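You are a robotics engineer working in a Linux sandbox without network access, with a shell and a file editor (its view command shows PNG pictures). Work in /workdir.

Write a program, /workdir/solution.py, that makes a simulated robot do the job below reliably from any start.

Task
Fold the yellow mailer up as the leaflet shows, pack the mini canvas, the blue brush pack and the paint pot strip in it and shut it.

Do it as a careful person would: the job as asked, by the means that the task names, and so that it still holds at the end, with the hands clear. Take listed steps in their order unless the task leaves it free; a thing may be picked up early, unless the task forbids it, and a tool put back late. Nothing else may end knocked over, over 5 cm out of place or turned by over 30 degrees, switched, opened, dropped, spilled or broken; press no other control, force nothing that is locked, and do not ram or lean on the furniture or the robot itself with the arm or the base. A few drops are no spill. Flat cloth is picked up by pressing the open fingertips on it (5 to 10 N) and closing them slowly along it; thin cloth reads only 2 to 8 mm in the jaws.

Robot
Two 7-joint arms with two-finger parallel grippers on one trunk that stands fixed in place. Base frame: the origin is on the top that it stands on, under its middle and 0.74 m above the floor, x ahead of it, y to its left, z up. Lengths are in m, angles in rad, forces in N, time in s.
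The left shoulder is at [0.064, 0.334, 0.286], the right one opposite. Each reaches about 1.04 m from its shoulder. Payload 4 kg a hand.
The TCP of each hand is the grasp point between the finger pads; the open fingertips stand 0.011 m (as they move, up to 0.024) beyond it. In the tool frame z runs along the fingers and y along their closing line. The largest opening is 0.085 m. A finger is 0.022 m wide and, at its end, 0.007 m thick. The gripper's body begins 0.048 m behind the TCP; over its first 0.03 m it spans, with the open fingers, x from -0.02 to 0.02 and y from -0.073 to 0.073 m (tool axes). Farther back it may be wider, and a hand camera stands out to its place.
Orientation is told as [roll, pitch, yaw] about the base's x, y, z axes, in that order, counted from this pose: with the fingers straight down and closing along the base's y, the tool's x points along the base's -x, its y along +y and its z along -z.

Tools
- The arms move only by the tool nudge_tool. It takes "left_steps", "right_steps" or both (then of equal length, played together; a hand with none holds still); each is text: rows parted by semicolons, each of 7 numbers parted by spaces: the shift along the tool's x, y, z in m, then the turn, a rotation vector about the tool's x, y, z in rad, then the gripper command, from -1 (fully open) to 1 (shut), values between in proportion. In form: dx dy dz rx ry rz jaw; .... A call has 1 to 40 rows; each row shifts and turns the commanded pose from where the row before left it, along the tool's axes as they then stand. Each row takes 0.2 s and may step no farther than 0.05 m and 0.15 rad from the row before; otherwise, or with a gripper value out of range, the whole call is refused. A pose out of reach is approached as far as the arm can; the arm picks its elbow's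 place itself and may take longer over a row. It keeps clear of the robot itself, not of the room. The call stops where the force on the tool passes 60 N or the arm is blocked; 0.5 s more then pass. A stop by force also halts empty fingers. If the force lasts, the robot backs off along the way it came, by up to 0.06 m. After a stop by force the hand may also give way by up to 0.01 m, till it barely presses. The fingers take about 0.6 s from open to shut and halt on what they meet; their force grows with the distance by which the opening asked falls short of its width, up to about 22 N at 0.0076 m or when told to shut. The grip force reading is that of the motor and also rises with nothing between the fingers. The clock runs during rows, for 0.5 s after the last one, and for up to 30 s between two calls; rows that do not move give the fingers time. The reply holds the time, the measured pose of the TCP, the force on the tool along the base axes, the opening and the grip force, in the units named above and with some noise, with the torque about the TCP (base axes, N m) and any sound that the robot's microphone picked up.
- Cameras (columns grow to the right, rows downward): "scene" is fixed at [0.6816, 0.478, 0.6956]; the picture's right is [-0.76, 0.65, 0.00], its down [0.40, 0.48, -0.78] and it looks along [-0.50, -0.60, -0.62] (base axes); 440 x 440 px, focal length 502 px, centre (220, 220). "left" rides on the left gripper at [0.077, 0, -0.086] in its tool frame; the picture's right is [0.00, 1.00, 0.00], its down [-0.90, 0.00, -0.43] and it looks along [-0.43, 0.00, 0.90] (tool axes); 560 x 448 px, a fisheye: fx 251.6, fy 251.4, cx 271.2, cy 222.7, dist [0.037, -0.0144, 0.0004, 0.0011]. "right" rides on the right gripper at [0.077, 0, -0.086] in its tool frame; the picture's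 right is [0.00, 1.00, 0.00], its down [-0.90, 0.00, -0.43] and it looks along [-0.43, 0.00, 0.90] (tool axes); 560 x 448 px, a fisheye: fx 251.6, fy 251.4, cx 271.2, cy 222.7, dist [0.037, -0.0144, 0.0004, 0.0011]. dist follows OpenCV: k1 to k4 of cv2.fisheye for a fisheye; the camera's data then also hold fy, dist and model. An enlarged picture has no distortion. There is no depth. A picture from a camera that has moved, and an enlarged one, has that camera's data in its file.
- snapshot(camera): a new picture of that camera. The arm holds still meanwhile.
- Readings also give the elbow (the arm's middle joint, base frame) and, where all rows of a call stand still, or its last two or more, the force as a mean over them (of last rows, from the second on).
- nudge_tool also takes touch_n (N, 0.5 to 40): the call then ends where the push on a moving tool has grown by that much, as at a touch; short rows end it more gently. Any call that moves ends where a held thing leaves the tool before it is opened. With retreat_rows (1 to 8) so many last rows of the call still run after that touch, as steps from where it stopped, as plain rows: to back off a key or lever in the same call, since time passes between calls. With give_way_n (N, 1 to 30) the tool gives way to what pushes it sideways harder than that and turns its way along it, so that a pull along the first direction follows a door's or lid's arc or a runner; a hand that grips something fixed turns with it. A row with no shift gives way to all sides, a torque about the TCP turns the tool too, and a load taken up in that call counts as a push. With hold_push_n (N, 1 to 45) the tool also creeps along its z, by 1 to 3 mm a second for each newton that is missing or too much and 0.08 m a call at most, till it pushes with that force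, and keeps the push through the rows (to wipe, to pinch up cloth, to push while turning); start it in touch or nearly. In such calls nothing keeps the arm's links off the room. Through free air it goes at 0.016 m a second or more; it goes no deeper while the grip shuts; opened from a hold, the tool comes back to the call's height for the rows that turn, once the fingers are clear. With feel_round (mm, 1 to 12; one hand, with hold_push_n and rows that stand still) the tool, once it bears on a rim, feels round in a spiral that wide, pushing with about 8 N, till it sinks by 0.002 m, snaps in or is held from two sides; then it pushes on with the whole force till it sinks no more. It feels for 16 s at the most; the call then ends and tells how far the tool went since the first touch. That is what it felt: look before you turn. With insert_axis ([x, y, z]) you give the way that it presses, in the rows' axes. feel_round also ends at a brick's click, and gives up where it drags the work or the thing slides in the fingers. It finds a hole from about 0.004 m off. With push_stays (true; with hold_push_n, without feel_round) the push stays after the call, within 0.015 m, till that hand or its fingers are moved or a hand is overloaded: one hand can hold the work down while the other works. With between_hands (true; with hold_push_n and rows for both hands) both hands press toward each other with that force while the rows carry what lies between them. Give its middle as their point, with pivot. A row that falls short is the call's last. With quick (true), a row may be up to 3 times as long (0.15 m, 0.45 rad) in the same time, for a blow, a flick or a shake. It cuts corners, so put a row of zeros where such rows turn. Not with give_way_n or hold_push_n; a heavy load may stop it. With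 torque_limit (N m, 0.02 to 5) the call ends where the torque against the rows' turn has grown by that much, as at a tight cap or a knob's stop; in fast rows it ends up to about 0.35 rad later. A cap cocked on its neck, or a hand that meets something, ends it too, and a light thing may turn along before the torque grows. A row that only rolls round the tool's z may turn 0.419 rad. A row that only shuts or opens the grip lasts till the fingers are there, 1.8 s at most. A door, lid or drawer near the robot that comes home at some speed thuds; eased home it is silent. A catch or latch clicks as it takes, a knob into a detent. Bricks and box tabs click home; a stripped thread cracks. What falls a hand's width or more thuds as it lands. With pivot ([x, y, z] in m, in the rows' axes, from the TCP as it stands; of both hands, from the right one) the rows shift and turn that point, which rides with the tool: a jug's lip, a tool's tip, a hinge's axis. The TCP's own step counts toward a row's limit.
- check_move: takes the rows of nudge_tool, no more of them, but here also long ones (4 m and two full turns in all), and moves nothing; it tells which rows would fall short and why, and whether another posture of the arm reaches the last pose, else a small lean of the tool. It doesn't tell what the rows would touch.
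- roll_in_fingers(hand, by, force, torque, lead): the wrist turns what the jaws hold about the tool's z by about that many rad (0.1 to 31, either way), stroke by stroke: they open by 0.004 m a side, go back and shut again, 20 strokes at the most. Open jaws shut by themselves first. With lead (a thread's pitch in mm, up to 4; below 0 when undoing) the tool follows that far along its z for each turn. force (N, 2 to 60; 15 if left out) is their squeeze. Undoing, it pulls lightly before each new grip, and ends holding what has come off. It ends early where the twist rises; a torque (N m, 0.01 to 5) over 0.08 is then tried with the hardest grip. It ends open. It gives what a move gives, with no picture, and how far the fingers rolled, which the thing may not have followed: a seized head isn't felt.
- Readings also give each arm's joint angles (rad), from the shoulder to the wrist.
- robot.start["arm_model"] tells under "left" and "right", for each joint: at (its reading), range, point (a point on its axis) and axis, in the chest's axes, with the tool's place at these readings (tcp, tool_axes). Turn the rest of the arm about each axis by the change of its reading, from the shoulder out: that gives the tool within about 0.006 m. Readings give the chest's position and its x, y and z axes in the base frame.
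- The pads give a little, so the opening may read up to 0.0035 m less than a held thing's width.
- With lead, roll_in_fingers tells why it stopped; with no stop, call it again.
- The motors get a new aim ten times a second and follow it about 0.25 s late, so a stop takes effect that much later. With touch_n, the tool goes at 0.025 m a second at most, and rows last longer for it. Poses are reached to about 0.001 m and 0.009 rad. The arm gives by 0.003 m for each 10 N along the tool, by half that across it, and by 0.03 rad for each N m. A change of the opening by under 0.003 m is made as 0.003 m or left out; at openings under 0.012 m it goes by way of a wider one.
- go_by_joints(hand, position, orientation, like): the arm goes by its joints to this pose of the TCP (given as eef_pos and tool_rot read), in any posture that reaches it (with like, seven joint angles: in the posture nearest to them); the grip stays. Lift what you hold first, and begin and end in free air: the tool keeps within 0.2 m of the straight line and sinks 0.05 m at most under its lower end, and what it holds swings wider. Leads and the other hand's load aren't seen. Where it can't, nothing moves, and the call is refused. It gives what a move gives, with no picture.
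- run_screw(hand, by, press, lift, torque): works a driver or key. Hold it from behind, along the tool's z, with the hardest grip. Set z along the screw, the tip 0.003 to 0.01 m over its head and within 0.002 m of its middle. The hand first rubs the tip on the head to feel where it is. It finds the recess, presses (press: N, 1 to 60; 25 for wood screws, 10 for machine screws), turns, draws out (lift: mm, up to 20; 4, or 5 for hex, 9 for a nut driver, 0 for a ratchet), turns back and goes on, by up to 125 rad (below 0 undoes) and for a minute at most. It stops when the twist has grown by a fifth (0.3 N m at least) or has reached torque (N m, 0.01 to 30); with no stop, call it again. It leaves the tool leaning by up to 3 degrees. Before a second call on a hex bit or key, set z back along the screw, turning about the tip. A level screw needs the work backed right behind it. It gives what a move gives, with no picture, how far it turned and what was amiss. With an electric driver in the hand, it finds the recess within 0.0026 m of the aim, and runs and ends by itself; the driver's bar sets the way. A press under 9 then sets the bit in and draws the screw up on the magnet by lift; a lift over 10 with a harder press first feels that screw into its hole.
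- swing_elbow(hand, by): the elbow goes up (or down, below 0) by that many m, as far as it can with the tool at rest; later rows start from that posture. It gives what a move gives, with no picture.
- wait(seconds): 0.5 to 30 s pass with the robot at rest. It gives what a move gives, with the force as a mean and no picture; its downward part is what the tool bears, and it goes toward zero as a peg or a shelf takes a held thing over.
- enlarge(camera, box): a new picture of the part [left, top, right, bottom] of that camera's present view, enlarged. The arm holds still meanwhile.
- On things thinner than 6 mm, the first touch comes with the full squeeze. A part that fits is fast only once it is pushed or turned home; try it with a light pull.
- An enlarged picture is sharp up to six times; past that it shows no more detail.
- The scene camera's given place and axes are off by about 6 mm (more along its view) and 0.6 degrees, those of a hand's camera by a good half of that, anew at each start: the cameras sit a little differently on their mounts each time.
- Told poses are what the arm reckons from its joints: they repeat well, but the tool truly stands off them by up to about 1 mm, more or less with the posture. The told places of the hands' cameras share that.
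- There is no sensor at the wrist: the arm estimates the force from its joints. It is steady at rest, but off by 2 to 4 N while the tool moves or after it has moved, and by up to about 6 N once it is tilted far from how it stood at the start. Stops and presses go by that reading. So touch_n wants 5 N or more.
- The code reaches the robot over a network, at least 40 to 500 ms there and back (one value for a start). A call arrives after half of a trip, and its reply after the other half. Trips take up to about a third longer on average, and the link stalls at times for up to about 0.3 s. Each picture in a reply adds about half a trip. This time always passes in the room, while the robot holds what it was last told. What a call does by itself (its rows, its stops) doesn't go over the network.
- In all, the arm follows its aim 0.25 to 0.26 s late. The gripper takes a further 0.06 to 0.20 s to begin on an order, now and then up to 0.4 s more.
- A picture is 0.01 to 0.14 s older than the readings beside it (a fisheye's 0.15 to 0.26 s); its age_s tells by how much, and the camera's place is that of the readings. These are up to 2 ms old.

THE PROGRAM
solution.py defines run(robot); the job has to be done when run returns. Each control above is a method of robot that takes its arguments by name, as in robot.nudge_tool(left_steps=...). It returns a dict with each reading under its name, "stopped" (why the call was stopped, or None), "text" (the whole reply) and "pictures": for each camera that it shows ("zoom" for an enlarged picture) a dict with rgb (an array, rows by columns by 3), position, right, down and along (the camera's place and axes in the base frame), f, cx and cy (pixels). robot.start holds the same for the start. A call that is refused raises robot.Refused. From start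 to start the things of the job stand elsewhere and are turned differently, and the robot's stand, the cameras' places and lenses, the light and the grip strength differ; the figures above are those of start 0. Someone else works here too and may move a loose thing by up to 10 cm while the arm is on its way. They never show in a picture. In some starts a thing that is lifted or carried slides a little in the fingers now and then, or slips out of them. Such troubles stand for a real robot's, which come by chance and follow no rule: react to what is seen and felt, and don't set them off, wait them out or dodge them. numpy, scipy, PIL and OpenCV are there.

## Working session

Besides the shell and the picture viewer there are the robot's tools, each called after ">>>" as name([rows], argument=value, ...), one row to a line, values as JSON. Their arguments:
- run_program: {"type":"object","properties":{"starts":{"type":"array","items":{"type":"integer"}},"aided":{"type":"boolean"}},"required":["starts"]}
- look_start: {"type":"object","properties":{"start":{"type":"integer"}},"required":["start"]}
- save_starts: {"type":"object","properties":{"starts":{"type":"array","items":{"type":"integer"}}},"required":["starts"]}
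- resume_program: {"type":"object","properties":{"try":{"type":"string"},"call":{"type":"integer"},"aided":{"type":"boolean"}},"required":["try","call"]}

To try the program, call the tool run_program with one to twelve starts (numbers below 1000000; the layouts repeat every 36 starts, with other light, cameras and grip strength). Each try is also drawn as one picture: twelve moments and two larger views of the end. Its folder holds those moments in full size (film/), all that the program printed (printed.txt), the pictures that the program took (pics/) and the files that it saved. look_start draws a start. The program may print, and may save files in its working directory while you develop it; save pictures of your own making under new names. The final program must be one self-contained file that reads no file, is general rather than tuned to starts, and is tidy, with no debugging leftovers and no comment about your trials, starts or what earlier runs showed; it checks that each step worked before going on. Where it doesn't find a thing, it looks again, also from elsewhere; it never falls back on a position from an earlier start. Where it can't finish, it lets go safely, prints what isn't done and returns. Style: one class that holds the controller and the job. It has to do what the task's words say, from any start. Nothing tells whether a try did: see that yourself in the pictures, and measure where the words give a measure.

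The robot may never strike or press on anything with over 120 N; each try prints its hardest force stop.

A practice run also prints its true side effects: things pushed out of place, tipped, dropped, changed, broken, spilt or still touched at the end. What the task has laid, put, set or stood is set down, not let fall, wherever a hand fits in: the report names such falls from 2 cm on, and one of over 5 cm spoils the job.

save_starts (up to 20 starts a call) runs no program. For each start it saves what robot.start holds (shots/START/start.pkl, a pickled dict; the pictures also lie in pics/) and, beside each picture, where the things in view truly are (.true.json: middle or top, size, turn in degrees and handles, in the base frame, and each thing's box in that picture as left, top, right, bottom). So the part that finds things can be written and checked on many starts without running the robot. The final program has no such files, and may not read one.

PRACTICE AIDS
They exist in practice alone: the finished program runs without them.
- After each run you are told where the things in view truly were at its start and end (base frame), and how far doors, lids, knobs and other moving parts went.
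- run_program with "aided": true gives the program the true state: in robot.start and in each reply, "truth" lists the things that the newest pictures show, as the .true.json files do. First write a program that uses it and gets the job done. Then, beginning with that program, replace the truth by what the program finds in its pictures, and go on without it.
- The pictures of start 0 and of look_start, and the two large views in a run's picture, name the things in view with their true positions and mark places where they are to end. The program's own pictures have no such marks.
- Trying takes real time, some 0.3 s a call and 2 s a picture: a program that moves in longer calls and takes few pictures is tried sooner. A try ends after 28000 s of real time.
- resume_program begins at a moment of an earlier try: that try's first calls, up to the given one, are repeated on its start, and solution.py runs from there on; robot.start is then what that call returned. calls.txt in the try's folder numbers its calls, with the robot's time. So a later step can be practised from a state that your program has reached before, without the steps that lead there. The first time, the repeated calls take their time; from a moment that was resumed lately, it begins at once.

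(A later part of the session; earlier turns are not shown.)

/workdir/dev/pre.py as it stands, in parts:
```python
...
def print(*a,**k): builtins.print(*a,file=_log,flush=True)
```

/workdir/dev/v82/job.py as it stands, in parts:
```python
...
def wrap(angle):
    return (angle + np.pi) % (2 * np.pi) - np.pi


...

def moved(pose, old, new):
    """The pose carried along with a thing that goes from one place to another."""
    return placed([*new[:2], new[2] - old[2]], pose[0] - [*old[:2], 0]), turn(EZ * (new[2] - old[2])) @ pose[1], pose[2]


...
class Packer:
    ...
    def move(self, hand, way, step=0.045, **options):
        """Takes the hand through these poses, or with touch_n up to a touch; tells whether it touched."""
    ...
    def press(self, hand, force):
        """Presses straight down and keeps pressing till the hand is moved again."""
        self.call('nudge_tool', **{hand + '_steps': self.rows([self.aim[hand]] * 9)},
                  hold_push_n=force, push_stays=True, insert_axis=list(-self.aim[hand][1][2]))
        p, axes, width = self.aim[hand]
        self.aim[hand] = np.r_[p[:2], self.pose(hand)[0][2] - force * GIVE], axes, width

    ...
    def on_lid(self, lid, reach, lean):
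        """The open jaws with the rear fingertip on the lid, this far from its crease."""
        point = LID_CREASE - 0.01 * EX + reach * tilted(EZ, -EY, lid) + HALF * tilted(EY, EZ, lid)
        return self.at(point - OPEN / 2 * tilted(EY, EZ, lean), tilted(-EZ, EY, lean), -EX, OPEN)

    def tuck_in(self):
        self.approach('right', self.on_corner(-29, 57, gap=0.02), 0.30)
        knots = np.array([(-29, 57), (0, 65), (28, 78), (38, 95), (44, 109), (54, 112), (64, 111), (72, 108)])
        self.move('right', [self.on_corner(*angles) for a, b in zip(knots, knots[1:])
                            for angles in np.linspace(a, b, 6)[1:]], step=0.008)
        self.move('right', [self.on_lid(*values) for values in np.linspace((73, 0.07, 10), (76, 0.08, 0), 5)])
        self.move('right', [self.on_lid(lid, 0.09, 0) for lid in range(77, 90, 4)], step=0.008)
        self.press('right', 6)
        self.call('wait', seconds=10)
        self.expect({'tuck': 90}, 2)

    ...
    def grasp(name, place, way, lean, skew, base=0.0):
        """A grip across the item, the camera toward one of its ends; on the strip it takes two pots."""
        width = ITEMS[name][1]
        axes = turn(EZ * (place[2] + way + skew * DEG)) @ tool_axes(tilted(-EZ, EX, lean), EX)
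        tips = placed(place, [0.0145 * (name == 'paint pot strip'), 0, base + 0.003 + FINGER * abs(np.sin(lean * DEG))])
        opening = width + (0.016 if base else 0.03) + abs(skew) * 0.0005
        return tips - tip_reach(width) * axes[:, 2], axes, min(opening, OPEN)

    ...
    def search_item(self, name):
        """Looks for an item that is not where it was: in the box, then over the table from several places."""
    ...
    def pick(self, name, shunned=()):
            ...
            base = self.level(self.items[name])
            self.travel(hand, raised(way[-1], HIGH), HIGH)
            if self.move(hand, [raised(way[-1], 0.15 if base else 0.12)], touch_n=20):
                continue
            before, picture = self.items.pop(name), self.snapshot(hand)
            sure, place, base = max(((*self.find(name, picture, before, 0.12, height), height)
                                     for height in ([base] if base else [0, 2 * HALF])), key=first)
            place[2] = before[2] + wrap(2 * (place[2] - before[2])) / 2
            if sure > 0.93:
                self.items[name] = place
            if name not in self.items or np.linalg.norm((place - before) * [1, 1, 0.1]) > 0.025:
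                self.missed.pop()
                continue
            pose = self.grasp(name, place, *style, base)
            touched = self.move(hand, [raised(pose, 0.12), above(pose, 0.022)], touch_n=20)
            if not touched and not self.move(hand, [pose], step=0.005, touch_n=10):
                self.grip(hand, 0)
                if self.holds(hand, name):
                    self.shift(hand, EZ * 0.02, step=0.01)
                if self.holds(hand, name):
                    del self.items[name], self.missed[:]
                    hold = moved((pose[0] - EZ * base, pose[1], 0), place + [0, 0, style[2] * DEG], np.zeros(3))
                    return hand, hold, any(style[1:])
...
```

View /tmp/m.png

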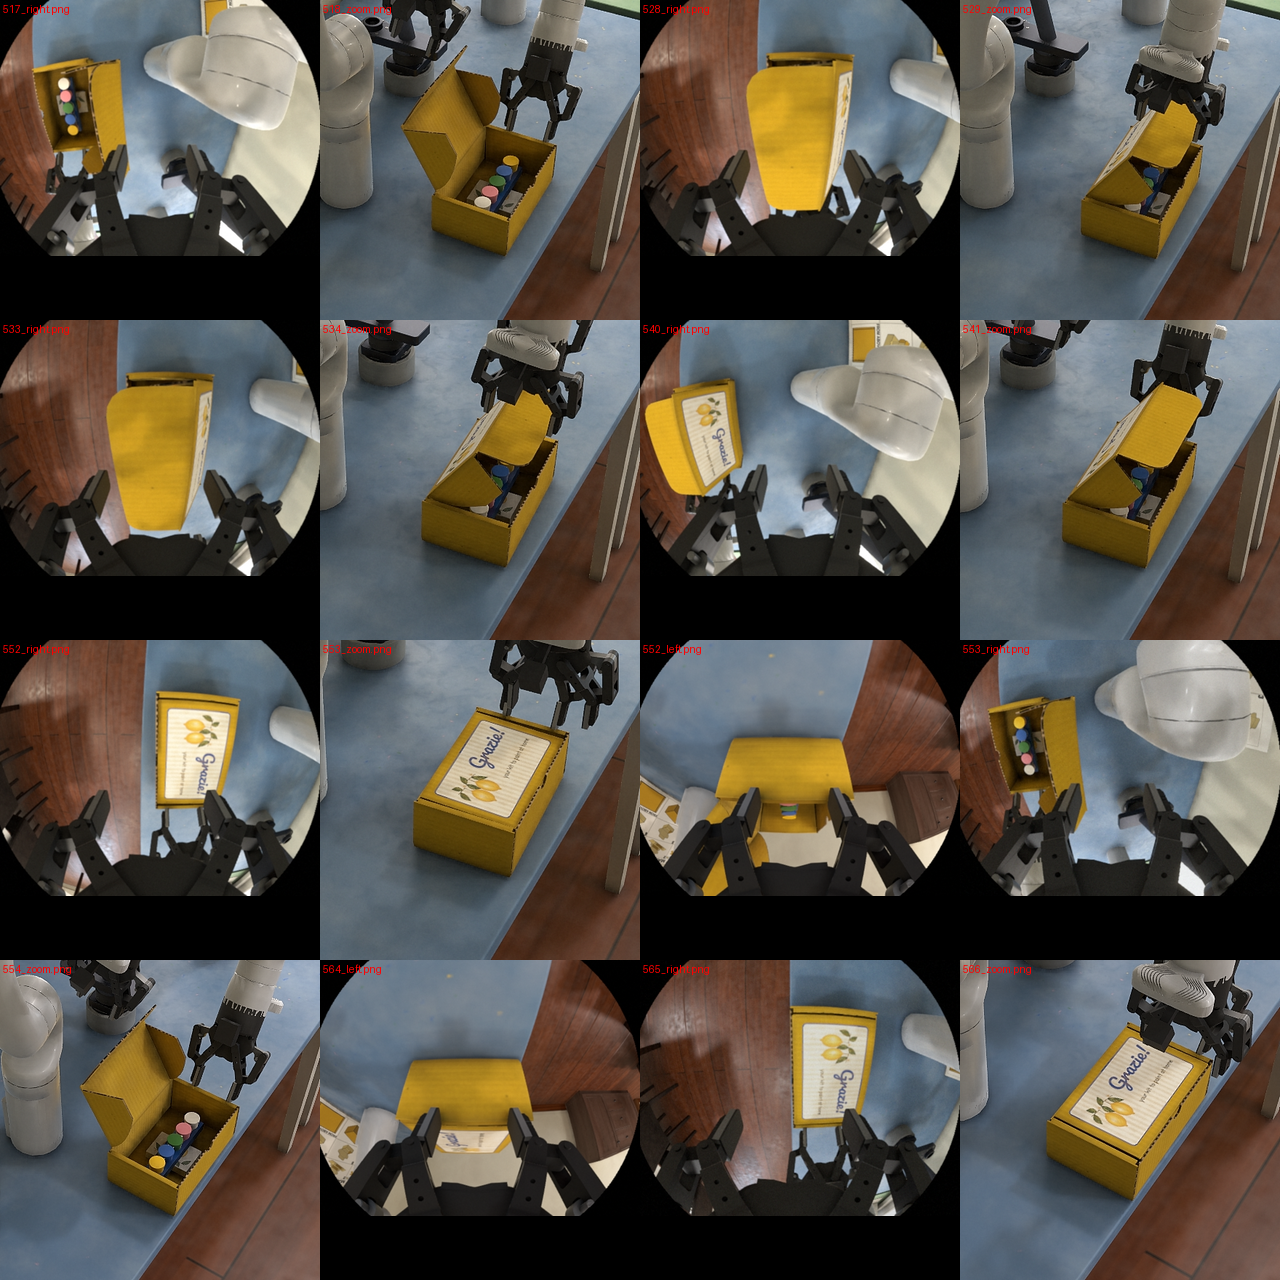

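```bash
cd /workdir; python - <<'E'
p='dev/job.py'; t=open(p).read()
old=t[t.index("            if sure > 0.93:\n"):t.index("            pose = self.grasp(name, place, *style, base)\n")]
new='''            seen = sure > (0.75 if apart(place, before) < 0.012 else 0.93)  # less will do to confirm an earlier look
            if seen:
                self.items[name] = place
            else:
                self.search_item(name)
            displaced = apart(self.items[name], before) > 0.025
            if displaced:
                self.missed[-1] = None  # counts as a try, but not against this style of grip
            if displaced or not seen:
                continue
'''
t=t.replace(old,new)
t=t.replace('''def moved(pose, old, new):''','''def apart(a, b):
    """How far two places of an item differ; a half turn makes no difference."""
    return np.linalg.norm([*(a - b)[:2], 0.05 * wrap(2 * (a[2] - b[2]))])


def moved(pose, old, new):''')
old='''        self.move('right', [self.on_lid(lid, 0.09, 0) for lid in range(77, 90, 4)], step=0.008)
        self.press('right', 6)
'''
new='''        if self.move('right', [self.on_lid(lid, 0.09, 0) for lid in range(77, 90, 4)], step=0.008, touch_n=25):
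            raise RuntimeError('the lid has caught on something')
        self.press('right', 8)
'''
assert old in t; t=t.replace(old,new)
open(p,'w').write(t)
E
awk 'length>120' dev/job.py; python -m pyflakes dev/job.py 2>&1 | head; sed -n '/    def pick/,/    def holds/p' dev/job.py; mkdir -p dev/v86; cp dev/job.py dev/v86/job.py; cp dev/job.py solution.py; python -c "import solution, numpy as np; print(solution.apart(np.array([0.,0,0]),np.array([0.003,0,3.2])))"
```

```text
python3.13: No module named pyflakes
    def pick(self, name, shunned=()):
        """Takes an item up; returns the hand, its hold on the item at the origin, and whether it leans or is askew."""
        for _ in range(12 - len(self.missed)):
            if name not in self.items:
                self.search_item(name)
            self.both(self.park)
            hand, way, style = self.plan_grasp(name, shunned)
            self.missed.append((hand, style))
            base = self.level(self.items[name])
            self.travel(hand, raised(way[-1], HIGH), HIGH)
            if self.move(hand, [raised(way[-1], 0.15 if base else 0.12)], touch_n=20):
                continue
            before, picture = self.items.pop(name), self.snapshot(hand)
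            sure, place, base = max(((*self.find(name, picture, before, 0.12, height), height)
                                     for height in ([base] if base else [0, 2 * HALF])), key=first)
            place[2] = before[2] + wrap(2 * (place[2] - before[2])) / 2
            seen = sure > (0.75 if apart(place, before) < 0.012 else 0.93)  # less will do to confirm an earlier look
            if seen:
                self.items[name] = place
            else:
                self.search_item(name)
            displaced = apart(self.items[name], before) > 0.025
            if displaced:
                self.missed[-1] = None  # counts as a try, but not against this style of grip
            if displaced or not seen:
                continue
            pose = self.grasp(name, place, *style, base)
            touched = self.move(hand, [raised(pose, 0.12), above(pose, 0.022)], touch_n=20)
            if not touched and not self.move(hand, [pose], step=0.005, touch_n=10):
                self.grip(hand, 0)
                if self.holds(hand, name):
                    self.shift(hand, EZ * 0.02, step=0.01)
                if self.holds(hand, name):
                    del self.items[name], self.missed[:]
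                    hold = moved((pose[0] - EZ * base, pose[1], 0), place + [0, 0, style[2] * DEG], np.zeros(3))
                    return hand, hold, any(style[1:])
                self.grip(hand, pose[2])
        raise RuntimeError('the %s could not be picked up' % name)

    def holds(self, hand, name):
0.00656613898320918
```

>>> run_program(starts=[462,469])

```text
start 462: the program ran to its end; ended at 1039 s after 515 calls; force stops 0; side effects: none; picture: runs/086_start462/film.png
truly, at the start (base frame, m): yellow mailer middle [0.201, -0.171, 0.002], turned 71.0 degrees; mini canvas middle [0.06, 0.161, 0.008], turned -119.0 degrees; yellow mailer inside top [0.197, -0.169, 0.003], turned 71.0 degrees; blue brush pack middle [0.324, -0.505, 0.008], turned 75.0 degrees; paint pot strip middle [0.294, 0.168, 0.009], turned -70.0 degrees; yellow mailer right front ear middle [0.337, -0.08, 0.002], turned to -0.0 degrees (shut 90.0, open 0.0); yellow mailer right wall top middle [0.259, 0.002, 0.002], turned to 0.0 degrees (shut 90.0, open 0.0); yellow mailer right inner wall middle [0.272, 0.04, 0.002], turned to 0.0 degrees (shut 90.0, open 0.0); yellow mailer right outer wall middle [0.246, -0.037, 0.002], turned to -0.0 degrees (shut 90.0, open 0.0); yellow mailer front wall middle [0.297, -0.203, 0.002], turned to 0.0 degrees (shut 90.0, open 0.0); yellow mailer right back ear middle [0.147, -0.017, 0.002], turned to 0.0 degrees (shut 90.0, open 0.0); yellow mailer back wall middle [0.105, -0.138, 0.002], turned to -0.0 degrees (shut 90.0, open 0.0); yellow mailer left front ear middle [0.255, -0.325, 0.002], turned to -0.0 degrees (shut 90.0, open 0.0); yellow mailer right lid wing middle [0.048, 0.007, 0.002], turned to 0.0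 degrees (shut 90.0, open 0.0); yellow mailer left outer wall middle [0.156, -0.304, 0.002], turned to -0.0 degrees (shut 90.0, open 0.0)
truly, at the end (base frame, m): yellow mailer left wall top middle [0.301, -0.34, 0.077], turned to 89.6 degrees (shut 90.0, open 0.0); yellow mailer right wall top middle [0.298, -0.139, 0.077], turned to 87.6 degrees (shut 90.0, open 0.0); yellow mailer left outer wall middle [0.301, -0.343, 0.039], turned to 89.6 degrees (shut 90.0, open 0.0); yellow mailer right outer wall middle [0.298, -0.136, 0.039], turned to 89.7 degrees (shut 90.0, open 0.0); yellow mailer left inner wall middle [0.301, -0.336, 0.04], turned to 89.9 degrees (shut 90.0, open 0.0); yellow mailer left lid wing middle [0.299, -0.327, 0.046], turned to 98.1 degrees (shut 90.0, open 0.0); yellow mailer right inner wall middle [0.298, -0.143, 0.04], turned to 91.9 degrees (shut 90.0, open 0.0); yellow mailer right lid wing middle [0.297, -0.151, 0.046], turned to 97.7 degrees (shut 90.0, open 0.0); yellow mailer lid middle [0.299, -0.239, 0.074], turned to 91.2 degrees (shut 90.0, open 0.0); yellow mailer front wall middle [0.364, -0.239, 0.039], turned to 89.5 degrees (shut 90.0, open 0.0); yellow mailer back wall middle [0.236, -0.24, 0.039], turned to 90.9 degrees (shut 90.0, open 0.0)
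truly, parts that move: yellow mailer right front ear turns from 90 (shut) to 0 (open) degrees: -0 at the start, -27.9 to 156.2 on the way, 89.7 at the end; yellow mailer right wall top turns from 90 (shut) to 0 (open) degrees: 0 at the start, 0 to 89.9 on the way, 87.6 at the end; yellow mailer right inner wall turns from 90 (shut) to 0 (open) degrees: 0 at the start, 0 to 123.1 on the way, 91.9 at the end; yellow mailer right outer wall turns from 90 (shut) to 0 (open) degrees: -0 at the start, -0 to 90.4 on the way, 89.7 at the end; yellow mailer front wall turns from 90 (shut) to 0 (open) degrees: 0 at the start, 0 to 146.8 on the way, 89.5 at the end; yellow mailer right back ear turns from 90 (shut) to 0 (open) degrees: 0 at the start, 0 to 163.9 on the way, 89.6 at the end; yellow mailer back wall turns from 90 (shut) to 0 (open) degrees: -0 at the start, -0.1 to 90.9 on the way, 90.9 at the end; yellow mailer left front ear turns from 90 (shut) to 0 (open) degrees: -0 at the start, -27.9 to 156.6 on the way, 89.6 at the end

start 469: the program ran to its end; ended at 1086 s after 515 calls; force stops 0; side effects: none; picture: runs/086_start469/film.png
truly, at the start (base frame, m): yellow mailer middle [0.242, -0.121, 0.002], turned 80.0 degrees; mini canvas middle [0.17, 0.305, 0.008], turned -151.0 degrees; yellow mailer inside top [0.238, -0.121, 0.003], turned 80.0 degrees; blue brush pack middle [0.229, -0.551, 0.008], turned 88.0 degrees; paint pot strip middle [0.098, 0.169, 0.009], turned 122.0 degrees; yellow mailer right front ear middle [0.362, -0.011, 0.002], turned to -0.0 degrees (shut 90.0, open 0.0); yellow mailer right inner wall middle [0.279, 0.098, 0.002], turned to 0.0 degrees (shut 90.0, open 0.0); yellow mailer right wall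 top middle [0.272, 0.058, 0.002], turned to 0.0 degrees (shut 90.0, open 0.0); yellow mailer right outer wall middle [0.265, 0.018, 0.002], turned to -0.0 degrees (shut 90.0, open 0.0); yellow mailer front wall middle [0.342, -0.138, 0.002], turned to 0.0 degrees (shut 90.0, open 0.0); yellow mailer left front ear middle [0.319, -0.265, 0.002], turned to -0.0 degrees (shut 90.0, open 0.0); yellow mailer right back ear middle [0.164, 0.023, 0.002], turned to 0.0 degrees (shut 90.0, open 0.0); yellow mailer left inner wall middle [0.205, -0.34, 0.002], turned to 0.0 degrees (shut 90.0, open 0.0); yellow mailer left wall top middle [0.211, -0.301, 0.002], turned to 0.0 degrees (shut 90.0, open 0.0); yellow mailer left outer wall middle [0.218, -0.26, 0.002], turned to -0.0 degrees (shut 90.0, open 0.0); yellow mailer back wall middle [0.141, -0.104, 0.002], turned to -0.0 degrees (shut 90.0, open 0.0)
truly, at the end (base frame, m): yellow mailer right wall top middle [0.289, -0.138, 0.077], turned to 87.3 degrees (shut 90.0, open 0.0); yellow mailer left wall top middle [0.289, -0.339, 0.077], turned to 87.6 degrees (shut 90.0, open 0.0); yellow mailer right outer wall middle [0.289, -0.135, 0.039], turned to 89.7 degrees (shut 90.0, open 0.0); yellow mailer left outer wall middle [0.289, -0.342, 0.039], turned to 89.6 degrees (shut 90.0, open 0.0); yellow mailer right lid wing middle [0.287, -0.15, 0.046], turned to 96.9 degrees (shut 90.0, open 0.0); yellow mailer right inner wall middle [0.289, -0.142, 0.04], turned to 92.1 degrees (shut 90.0, open 0.0); yellow mailer left inner wall middle [0.289, -0.335, 0.04], turned to 91.8 degrees (shut 90.0, open 0.0); yellow mailer left lid wing middle [0.288, -0.326, 0.046], turned to 99.6 degrees (shut 90.0, open 0.0); yellow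 mailer lid middle [0.289, -0.239, 0.074], turned to 91.3 degrees (shut 90.0, open 0.0); yellow mailer front wall middle [0.353, -0.238, 0.039], turned to 89.5 degrees (shut 90.0, open 0.0); yellow mailer tuck flap middle [0.35, -0.238, 0.038], turned to 88.4 degrees (shut 90.0, open 0.0); yellow mailer back wall middle [0.226, -0.239, 0.039], turned to 90.8 degrees (shut 90.0, open 0.0)
truly, parts that move: yellow mailer right front ear turns from 90 (shut) to 0 (open) degrees: -0 at the start, -27.8 to 156 on the way, 89.6 at the end; yellow mailer right inner wall turns from 90 (shut) to 0 (open) degrees: 0 at the start, 0 to 124.4 on the way, 92.1 at the end; yellow mailer right wall top turns from 90 (shut) to 0 (open) degrees: 0 at the start, 0 to 88.9 on the way, 87.3 at the end; yellow mailer right outer wall turns from 90 (shut) to 0 (open) degrees: -0 at the start, -0.1 to 90.4 on the way, 89.7 at the end; yellow mailer front wall turns from 90 (shut) to 0 (open) degrees: 0 at the start, 0 to 146.6 on the way, 89.5 at the end; yellow mailer left front ear turns from 90 (shut) to 0 (open) degrees: -0 at the start, -27.8 to 157.2 on the way, 89.6 at the end; yellow mailer right back ear turns from 90 (shut) to 0 (open) degrees: 0 at the start, 0 to 165.3 on the way, 89.6 at the end; yellow mailer left inner wall turns from 90 (shut) to 0 (open) degrees: 0 at the start, 0 to 123.1 on the way, 91.8 at the end
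```

>>> run_program(starts=[514,515,516,517,518,519,520,521,522,523,524,525])

```text
start 514: the program ran to its end; ended at 1013 s after 528 calls; force stops 0; side effects: none; picture: runs/087_start514/film.png
truly, at the start (base frame, m): yellow mailer middle [0.194, -0.247, 0.002], turned 87.0 degrees; mini canvas middle [0.101, 0.191, 0.008], turned 57.0 degrees; yellow mailer inside top [0.19, -0.246, 0.003], turned 87.0 degrees; blue brush pack middle [0.266, -0.667, 0.008], turned 23.0 degrees; paint pot strip middle [0.351, 0.039, 0.009], turned 76.0 degrees; yellow mailer left front ear middle [0.286, -0.381, 0.002], turned to -0.0 degrees (shut 90.0, open 0.0); yellow mailer right front ear middle [0.301, -0.123, 0.002], turned to -0.0 degrees (shut 90.0, open 0.0); yellow mailer left inner wall middle [0.181, -0.468, 0.002], turned to 0.0 degrees (shut 90.0, open 0.0); yellow mailer left wall top middle [0.183, -0.428, 0.002], turned to 0.0 degrees (shut 90.0, open 0.0); yellow mailer front wall middle [0.295, -0.252, 0.002], turned to 0.0 degrees (shut 90.0, open 0.0); yellow mailer left outer wall middle [0.186, -0.387, 0.002], turned to -0.0 degrees (shut 90.0, open 0.0)
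truly, at the end (base frame, m): yellow mailer left wall top middle [0.304, -0.34, 0.077], turned to 87.0 degrees (shut 90.0, open 0.0); yellow mailer right wall top middle [0.299, -0.139, 0.077], turned to 88.9 degrees (shut 90.0, open 0.0); yellow mailer left outer wall middle [0.304, -0.343, 0.039], turned to 89.6 degrees (shut 90.0, open 0.0); yellow mailer right outer wall middle [0.299, -0.136, 0.039], turned to 89.6 degrees (shut 90.0, open 0.0); yellow mailer left inner wall middle [0.304, -0.336, 0.04], turned to 92.5 degrees (shut 90.0, open 0.0); yellow mailer right lid wing middle [0.298, -0.151, 0.046], turned to 97.0 degrees (shut 90.0, open 0.0); yellow mailer right inner wall middle [0.299, -0.143, 0.04], turned to 90.5 degrees (shut 90.0, open 0.0); yellow mailer left lid wing middle [0.303, -0.327, 0.046], turned to 98.9 degrees (shut 90.0, open 0.0); yellow mailer lid middle [0.301, -0.239, 0.074], turned to 91.2 degrees (shut 90.0, open 0.0); yellow mailer front wall middle [0.366, -0.238, 0.039], turned to 89.4 degrees (shut 90.0, open 0.0); yellow mailer tuck flap middle [0.363, -0.238, 0.038], turned to 88.5 degrees (shut 90.0, open 0.0); yellow mailer back wall middle [0.238, -0.241, 0.039], turned to 90.9 degrees (shut 90.0, open 0.0)
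truly, parts that move: yellow mailer left front ear turns from 90 (shut) to 0 (open) degrees: -0 at the start, -26.8 to 156.5 on the way, 89.6 at the end; yellow mailer right front ear turns from 90 (shut) to 0 (open) degrees: -0 at the start, -26.8 to 155.9 on the way, 89.7 at the end; yellow mailer left inner wall turns from 90 (shut) to 0 (open) degrees: 0 at the start, 0 to 123.5 on the way, 92.5 at the end; yellow mailer left wall top turns from 90 (shut) to 0 (open) degrees: 0 at the start, 0 to 88.9 on the way, 87 at the end; yellow mailer front wall turns from 90 (shut) to 0 (open) degrees: 0 at the start, 0 to 146.3 on the way, 89.4 at the end; yellow mailer left outer wall turns from 90 (shut) to 0 (open) degrees: -0 at the start, -0 to 90.4 on the way, 89.6 at the end; yellow mailer left back ear turns from 90 (shut) to 0 (open) degrees: 0 at the start, 0 to 164.5 on the way, 89.6 at the end; yellow mailer right inner wall turns from 90 (shut) to 0 (open) degrees: 0 at the start, 0 to 123.6 on the way, 90.5 at the end

start 515: the program ran to its end; ended at 1095 s after 499 calls; force stops 0; side effects: none; picture: runs/087_start515/film.png
truly, at the start (base frame, m): yellow mailer middle [0.224, -0.177, 0.002], turned 76.0 degrees; mini canvas middle [0.004, 0.137, 0.008], turned 43.0 degrees; yellow mailer inside top [0.22, -0.176, 0.003], turned 76.0 degrees; blue brush pack middle [0.22, -0.547, 0.008], turned -84.0 degrees; paint pot strip middle [0.282, 0.199, 0.009], turned 174.0 degrees; yellow mailer right front ear middle [0.352, -0.076, 0.002], turned to -0.0 degrees (shut 90.0, open 0.0); yellow mailer front wall middle [0.323, -0.201, 0.002], turned to 0.0 degrees (shut 90.0, open 0.0); yellow mailer right inner wall middle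 [0.277, 0.039, 0.002], turned to 0.0 degrees (shut 90.0, open 0.0); yellow mailer right wall top middle [0.267, 0.0, 0.002], turned to 0.0 degrees (shut 90.0, open 0.0); yellow mailer right outer wall middle [0.258, -0.04, 0.002], turned to -0.0 degrees (shut 90.0, open 0.0); yellow mailer left front ear middle [0.291, -0.326, 0.002], turned to -0.0 degrees (shut 90.0, open 0.0); yellow mailer left inner wall middle [0.172, -0.393, 0.002], turned to 0.0 degrees (shut 90.0, open 0.0)
truly, at the end (base frame, m): yellow mailer middle [0.287, -0.242, 0.002], turned 91.0 degrees; yellow mailer left wall top middle [0.288, -0.342, 0.077], turned to 88.1 degrees (shut 90.0, open 0.0); yellow mailer right wall top middle [0.285, -0.142, 0.077], turned to 87.6 degrees (shut 90.0, open 0.0); yellow mailer left outer wall middle [0.288, -0.346, 0.039], turned to 89.6 degrees (shut 90.0, open 0.0); yellow mailer right outer wall middle [0.285, -0.139, 0.039], turned to 89.6 degrees (shut 90.0, open 0.0); yellow mailer left inner wall middle [0.288, -0.338, 0.04], turned to 91.3 degrees (shut 90.0, open 0.0); yellow mailer left lid wing middle [0.287, -0.33, 0.046], turned to 97.7 degrees (shut 90.0, open 0.0); yellow mailer right lid wing middle [0.284, -0.153, 0.046], turned to 96.1 degrees (shut 90.0, open 0.0); yellow mailer right inner wall middle [0.285, -0.146, 0.04], turned to 91.9 degrees (shut 90.0, open 0.0); yellow mailer lid middle [0.286, -0.242, 0.074], turned to 91.1 degrees (shut 90.0, open 0.0); yellow mailer front wall middle [0.351, -0.241, 0.039], turned to 89.3 degrees (shut 90.0, open 0.0); yellow mailer tuck flap middle [0.348, -0.241, 0.038], turned to 88.6 degrees (shut 90.0, open 0.0); yellow mailer back wall middle [0.223, -0.243, 0.039], turned to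 91.0 degrees (shut 90.0, open 0.0)
truly, parts that move: yellow mailer right front ear turns from 90 (shut) to 0 (open) degrees: -0 at the start, -25.4 to 156.5 on the way, 89.7 at the end; yellow mailer front wall turns from 90 (shut) to 0 (open) degrees: 0 at the start, 0 to 145.8 on the way, 89.3 at the end; yellow mailer right inner wall turns from 90 (shut) to 0 (open) degrees: 0 at the start, 0 to 123.2 on the way, 91.9 at the end; yellow mailer right wall top turns from 90 (shut) to 0 (open) degrees: 0 at the start, 0 to 89.1 on the way, 87.6 at the end; yellow mailer right outer wall turns from 90 (shut) to 0 (open) degrees: -0 at the start, -0 to 90.4 on the way, 89.6 at the end; yellow mailer left front ear turns from 90 (shut) to 0 (open) degrees: -0 at the start, -25.4 to 156.4 on the way, 89.6 at the end; yellow mailer left inner wall turns from 90 (shut) to 0 (open) degrees: 0 at the start, 0 to 121.7 on the way, 91.3 at the end; yellow mailer left wall top turns from 90 (shut) to 0 (open) degrees: 0 at the start, 0 to 90 on the way, 88.1 at the end

start 516: the program ran to its end; ended at 1041 s after 538 calls; force stops 0; side effects: none; picture: runs/087_start516/film.png
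truly, at the start (base frame, m): yellow mailer middle [0.16, -0.142, 0.002], turned 64.0 degrees; mini canvas middle [0.262, 0.252, 0.008], turned 4.0 degrees; yellow mailer inside top [0.157, -0.14, 0.003], turned 64.0 degrees; blue brush pack middle [0.138, -0.543, 0.008], turned -34.0 degrees; paint pot strip middle [0.171, 0.253, 0.009], turned -93.0 degrees; yellow mailer right front ear middle [0.307, -0.07, 0.002], turned to -0.0 degrees (shut 90.0, open 0.0); yellow mailer right inner wall middle [0.258, 0.058, 0.002], turned to 0.0 degrees (shut 90.0, open 0.0); yellow mailer right wall top middle [0.24, 0.022, 0.002], turned to 0.0 degrees (shut 90.0, open 0.0); yellow mailer right outer wall middle [0.222, -0.015, 0.002], turned to -0.0 degrees (shut 90.0, open 0.0)
truly, at the end (base frame, m): yellow mailer middle [0.289, -0.241, 0.002], turned 88.0 degrees; yellow mailer right wall top middle [0.292, -0.141, 0.077], turned to 88.2 degrees (shut 90.0, open 0.0); yellow mailer left wall top middle [0.286, -0.341, 0.077], turned to 88.1 degrees (shut 90.0, open 0.0); yellow mailer right outer wall middle [0.292, -0.137, 0.039], turned to 89.6 degrees (shut 90.0, open 0.0); yellow mailer left outer wall middle [0.286, -0.344, 0.039], turned to 89.6 degrees (shut 90.0, open 0.0); yellow mailer right inner wall middle [0.292, -0.144, 0.04], turned to 91.3 degrees (shut 90.0, open 0.0); yellow mailer right lid wing middle [0.29, -0.153, 0.046], turned to 97.9 degrees (shut 90.0, open 0.0); yellow mailer left inner wall middle [0.286, -0.337, 0.04], turned to 91.4 degrees (shut 90.0, open 0.0); yellow mailer left lid wing middle [0.285, -0.329, 0.046], turned to 98.0 degrees (shut 90.0, open 0.0); yellow mailer lid middle [0.289, -0.241, 0.074], turned to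 91.3 degrees (shut 90.0, open 0.0); yellow mailer front wall middle [0.353, -0.243, 0.039], turned to 89.5 degrees (shut 90.0, open 0.0); yellow mailer tuck flap middle [0.35, -0.243, 0.038], turned to 88.3 degrees (shut 90.0, open 0.0); yellow mailer back wall middle [0.226, -0.239, 0.039], turned to 90.8 degrees (shut 90.0, open 0.0)
truly, parts that move: yellow mailer right front ear turns from 90 (shut) to 0 (open) degrees: -0 at the start, -26.2 to 156.7 on the way, 89.7 at the end; yellow mailer right inner wall turns from 90 (shut) to 0 (open) degrees: 0 at the start, 0 to 123.1 on the way, 91.3 at the end; yellow mailer right wall top turns from 90 (shut) to 0 (open) degrees: 0 at the start, 0 to 89.7 on the way, 88.2 at the end; yellow mailer right outer wall turns from 90 (shut) to 0 (open) degrees: -0 at the start, -0 to 90.4 on the way, 89.6 at the end; yellow mailer left front ear turns from 90 (shut) to 0 (open) degrees: -0 at the start, -26.2 to 157.1 on the way, 89.6 at the end; yellow mailer right back ear turns from 90 (shut) to 0 (open) degrees: 0 at the start, 0 to 165.5 on the way, 89.6 at the end; yellow mailer front wall turns from 90 (shut) to 0 (open) degrees: 0 at the start, 0 to 146.1 on the way, 89.5 at the end; yellow mailer back wall turns from 90 (shut) to 0 (open) degrees: -0 at the start, -0 to 90.8 on the way, 90.8 at the end

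start 517: the program ran to its end; ended at 1162 s after 588 calls; force stops 0; side effects: none; picture: runs/087_start517/film.png
truly, at the start (base frame, m): yellow mailer middle [0.205, 0.135, 0.002], turned -58.0 degrees; mini canvas middle [0.241, -0.249, 0.008], turned 165.0 degrees; yellow mailer inside top [0.209, 0.137, 0.003], turned -58.0 degrees; blue brush pack middle [0.041, 0.644, 0.008], turned 139.0 degrees; paint pot strip middle [0.122, -0.157, 0.009], turned -125.0 degrees; leaflet middle [0.403, 0.598, 0.133], turned -96.0 degrees; yellow mailer right inner wall middle [0.323, -0.054, 0.002], turned to 0.0 degrees (shut 90.0, open 0.0); yellow mailer right wall top middle [0.302, -0.019, 0.002], turned to 0.0 degrees (shut 90.0, open 0.0); yellow mailer right back ear middle [0.359, 0.079, 0.002], turned to 0.0 degrees (shut 90.0, open 0.0); yellow mailer right outer wall middle [0.28, 0.015, 0.002], turned to -0.0 degrees (shut 90.0, open 0.0); yellow mailer right lid wing middle [0.44, 0.14, 0.002], turned to 0.0 degrees (shut 90.0, open 0.0); yellow mailer right front ear middle [0.189, -0.028, 0.002], turned to -0.0 degrees (shut 90.0, open 0.0); yellow mailer back wall middle [0.292, 0.189, 0.002], turned to -0.0 degrees (shut 90.0, open 0.0); yellow mailer lid middle [0.376, 0.242, 0.002], turned to -0.0 degrees (shut 90.0, open 0.0); yellow mailer left lid wing middle [0.312, 0.344, 0.002], turned to 0.0 degrees (shut 90.0, open 0.0); yellow mailer tuck flap middle [0.458, 0.293, 0.002], turned to -0.0 degrees (shut 90.0, open 0.0)
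truly, at the end (base frame, m): yellow mailer middle [0.301, -0.241, 0.002], turned 91.0 degrees; mini canvas middle [0.292, -0.239, 0.011], turned -166.0 degrees; yellow mailer inside top [0.297, -0.241, 0.003], turned 91.0 degrees; blue brush pack middle [0.041, 0.644, 0.008], turned 139.0 degrees; paint pot strip middle [0.202, 0.717, 0.009], turned 46.0 degrees; yellow mailer left lid wing middle [0.237, -0.362, 0.139], turned to 0.0 degrees (shut 90.0, open 0.0); yellow mailer right lid wing middle [0.235, -0.121, 0.139], turned to 0.1 degrees (shut 90.0, open 0.0); yellow mailer right wall top middle [0.3, -0.141, 0.077], turned to 88.6 degrees (shut 90.0, open 0.0); yellow mailer left wall top middle [0.302, -0.341, 0.077], turned to 88.7 degrees (shut 90.0, open 0.0); leaflet middle [0.463, -0.77, 0.133], turned -90.0 degrees; yellow mailer tuck flap middle [0.236, -0.241, 0.235], turned to 0.9 degrees (shut 90.0, open 0.0); yellow mailer right outer wall middle [0.3, -0.137, 0.039], turned to 89.6 degrees (shut 90.0, open 0.0); yellow mailer left outer wall middle [0.302, -0.344, 0.039], turned to 89.6 degrees (shut 90.0, open 0.0); yellow mailer right inner wall middle [0.3, -0.144, 0.04], turned to 90.8 degrees (shut 90.0, open 0.0); yellow mailer left inner wall middle [0.302, -0.337, 0.04], turned to 90.7 degrees (shut 90.0, open 0.0); yellow mailer lid middle [0.236, -0.241, 0.139], turned to 0.0 degrees (shut 90.0, open 0.0)
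truly, parts that move: yellow mailer right inner wall turns from 90 (shut) to 0 (open) degrees: 0 at the start, 0 to 123.5 on the way, 90.8 at the end; yellow mailer right wall top turns from 90 (shut) to 0 (open) degrees: 0 at the start, 0 to 89.9 on the way, 88.6 at the end; yellow mailer right back ear turns from 90 (shut) to 0 (open) degrees: 0 at the start, 0 to 163.9 on the way, 89.6 at the end; yellow mailer right outer wall turns from 90 (shut) to 0 (open) degrees: -0 at the start, -0 to 90.4 on the way, 89.6 at the end; yellow mailer right lid wing turns from 90 (shut) to 0 (open) degrees: 0 at the start, 0 to 0.2 on the way, 0.1 at the end; yellow mailer right front ear turns from 90 (shut) to 0 (open) degrees: -0 at the start, -26.9 to 156.5 on the way, 89.6 at the end; yellow mailer back wall turns from 90 (shut) to 0 (open) degrees: -0 at the start, -0.3 to 89.7 on the way, 89.7 at the end; yellow mailer lid turns from 90 (shut) to 0 (open) degrees: -0 at the start, -1.5 to 0.5 on the way, 0 at the end
Trying again: the right hand fell short.
Trying again: the mini canvas could not be picked up.
Trying again: the mini canvas could not be picked up.
Trying again: the mini canvas could not be picked up.
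Trying again: the mini canvas could not be picked up.
Trying again: the mini canvas could not be picked up.
Not done: packing the three things, shutting it (the mini canvas could not be packed).

start 518: the program ran to its end; ended at 1348 s after 607 calls; force stops 0; side effects: none; picture: runs/087_start518/film.png
truly, at the start (base frame, m): yellow mailer middle [0.24, -0.033, 0.002], turned -65.0 degrees; mini canvas middle [0.186, -0.299, 0.008], turned 80.0 degrees; yellow mailer inside top [0.243, -0.031, 0.003], turned -65.0 degrees; blue brush pack middle [0.17, 0.425, 0.008], turned 23.0 degrees; paint pot strip middle [0.027, -0.161, 0.009], turned 86.0 degrees; yellow mailer left lid wing middle [0.371, 0.162, 0.002], turned to 0.0 degrees (shut 90.0, open 0.0); yellow mailer tuck flap middle [0.509, 0.095, 0.002], turned to -0.0 degrees (shut 90.0, open 0.0); yellow mailer lid middle [0.422, 0.053, 0.002], turned to -0.0 degrees (shut 90.0, open 0.0); yellow mailer right inner wall middle [0.335, -0.234, 0.002], turned to 0.0 degrees (shut 90.0, open 0.0); yellow mailer right back ear middle [0.385, -0.106, 0.002], turned to 0.0 degrees (shut 90.0, open 0.0); yellow mailer right wall top middle [0.317, -0.197, 0.002], turned to 0.0 degrees (shut 90.0, open 0.0); yellow mailer left back ear middle [0.275, 0.127, 0.002], turned to 0.0 degrees (shut 90.0, open 0.0); yellow mailer right lid wing middle [0.473, -0.055, 0.002], turned to 0.0 degrees (shut 90.0, open 0.0); yellow mailer back wall middle [0.332, 0.011, 0.002], turned to -0.0 degrees (shut 90.0, open 0.0); yellow mailer right outer wall middle [0.3, -0.16, 0.002], turned to -0.0 degrees (shut 90.0, open 0.0); yellow mailer left outer wall middle [0.179, 0.095, 0.002], turned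 to -0.0 degrees (shut 90.0, open 0.0)
truly, at the end (base frame, m): yellow mailer middle [0.301, -0.24, 0.002], turned 90.0 degrees; yellow mailer right wall top middle [0.301, -0.14, 0.077], turned to 87.8 degrees (shut 90.0, open 0.0); yellow mailer left wall top middle [0.301, -0.341, 0.077], turned to 88.6 degrees (shut 90.0, open 0.0); yellow mailer right outer wall middle [0.301, -0.137, 0.039], turned to 89.6 degrees (shut 90.0, open 0.0); yellow mailer left outer wall middle [0.301, -0.344, 0.039], turned to 89.6 degrees (shut 90.0, open 0.0); yellow mailer right inner wall middle [0.301, -0.144, 0.04], turned to 91.7 degrees (shut 90.0, open 0.0); yellow mailer right lid wing middle [0.299, -0.152, 0.046], turned to 97.3 degrees (shut 90.0, open 0.0); yellow mailer left inner wall middle [0.301, -0.337, 0.04], turned to 90.9 degrees (shut 90.0, open 0.0); yellow mailer left lid wing middle [0.299, -0.329, 0.046], turned to 97.5 degrees (shut 90.0, open 0.0); yellow mailer lid middle [0.3, -0.24, 0.074], turned to 91.5 degrees (shut 90.0, open 0.0); yellow mailer front wall middle [0.365, -0.24, 0.039], turned to 89.7 degrees (shut 90.0, open 0.0); yellow mailer tuck flap middle [0.362, -0.24, 0.038], turned to 88.2 degrees (shut 90.0, open 0.0); leaflet middle [0.463, -0.87, 0.133], turned -90.0 degrees; yellow mailer back wall middle [0.237, -0.24, 0.039], turned to 90.6 degrees (shut 90.0, open 0.0)
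truly, parts that move: yellow mailer left lid wing turns from 90 (shut) to 0 (open) degrees: 0 at the start, 0 to 168.7 on the way, 97.5 at the end; yellow mailer tuck flap turns from 90 (shut) to 0 (open) degrees: -0 at the start, -0.3 to 111.7 on the way, 88.2 at the end; yellow mailer lid turns from 90 (shut) to 0 (open) degrees: -0 at the start, -55.4 to 91.5 on the way, 91.5 at the end; yellow mailer right inner wall turns from 90 (shut) to 0 (open) degrees: 0 at the start, 0 to 124.3 on the way, 91.7 at the end; yellow mailer right back ear turns from 90 (shut) to 0 (open) degrees: 0 at the start, 0 to 164.9 on the way, 89.6 at the end; yellow mailer right wall top turns from 90 (shut) to 0 (open) degrees: 0 at the start, 0 to 89.5 on the way, 87.8 at the end; yellow mailer left back ear turns from 90 (shut) to 0 (open) degrees: 0 at the start, 0 to 166 on the way, 89.6 at the end; yellow mailer right lid wing turns from 90 (shut) to 0 (open) degrees: 0 at the start, 0 to 168.3 on the way, 97.3 at the end

start 519: the program ran to its end; ended at 1162 s after 615 calls; force stops 0; side effects: none; picture: runs/087_start519/film.png
truly, at the start (base frame, m): yellow mailer middle [0.202, 0.144, 0.002], turned -83.0 degrees; mini canvas middle [0.257, -0.2, 0.008], turned -127.0 degrees; yellow mailer inside top [0.206, 0.145, 0.003], turned -83.0 degrees; blue brush pack middle [0.241, 0.53, 0.008], turned -34.0 degrees; paint pot strip middle [0.096, -0.164, 0.009], turned -74.0 degrees; leaflet middle [0.47, 0.588, 0.133], turned -91.0 degrees; yellow mailer right back ear middle [0.318, 0.029, 0.002], turned to 0.0 degrees (shut 90.0, open 0.0); yellow mailer right lid wing middle [0.417, 0.05, 0.002], turned to 0.0 degrees (shut 90.0, open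 0.0); yellow mailer right wall top middle [0.225, -0.036, 0.002], turned to 0.0 degrees (shut 90.0, open 0.0); yellow mailer right outer wall middle [0.22, 0.004, 0.002], turned to -0.0 degrees (shut 90.0, open 0.0); yellow mailer right inner wall middle [0.23, -0.076, 0.002], turned to 0.0 degrees (shut 90.0, open 0.0); yellow mailer lid middle [0.402, 0.17, 0.002], turned to -0.0 degrees (shut 90.0, open 0.0); yellow mailer back wall middle [0.303, 0.157, 0.002], turned to -0.0 degrees (shut 90.0, open 0.0); yellow mailer tuck flap middle [0.497, 0.182, 0.002], turned to -0.0 degrees (shut 90.0, open 0.0); yellow mailer right front ear middle [0.119, 0.003, 0.002], turned to -0.0 degrees (shut 90.0, open 0.0); yellow mailer left lid wing middle [0.387, 0.289, 0.002], turned to 0.0 degrees (shut 90.0, open 0.0)
truly, at the end (base frame, m): yellow mailer right wall top middle [0.3, -0.142, 0.077], turned to 86.7 degrees (shut 90.0, open 0.0); yellow mailer left wall top middle [0.3, -0.342, 0.077], turned to 88.1 degrees (shut 90.0, open 0.0); leaflet middle [0.463, -0.77, 0.133], turned -90.0 degrees; yellow mailer right outer wall middle [0.3, -0.138, 0.039], turned to 89.7 degrees (shut 90.0, open 0.0); yellow mailer left outer wall middle [0.3, -0.345, 0.039], turned to 89.6 degrees (shut 90.0, open 0.0); yellow mailer right inner wall middle [0.3, -0.145, 0.04], turned to 92.7 degrees (shut 90.0, open 0.0); yellow mailer right lid wing middle [0.299, -0.154, 0.046], turned to 97.5 degrees (shut 90.0, open 0.0); yellow mailer left inner wall middle [0.3, -0.338, 0.04], turned to 91.4 degrees (shut 90.0, open 0.0); yellow mailer left lid wing middle [0.299, -0.33, 0.046], turned to 98.3 degrees (shut 90.0, open 0.0); yellow mailer lid middle [0.3, -0.242, 0.074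], turned to 91.1 degrees (shut 90.0, open 0.0); yellow mailer front wall middle [0.365, -0.242, 0.039], turned to 89.3 degrees (shut 90.0, open 0.0); yellow mailer tuck flap middle [0.362, -0.242, 0.038], turned to 88.5 degrees (shut 90.0, open 0.0); canvas ledge middle [0.144, -0.685, 0.011], turned 180.0 degrees; yellow mailer back wall middle [0.237, -0.242, 0.039], turned to 91.0 degrees (shut 90.0, open 0.0); easel head rail middle [0.144, -0.76, 0.007], turned 0.0 degrees
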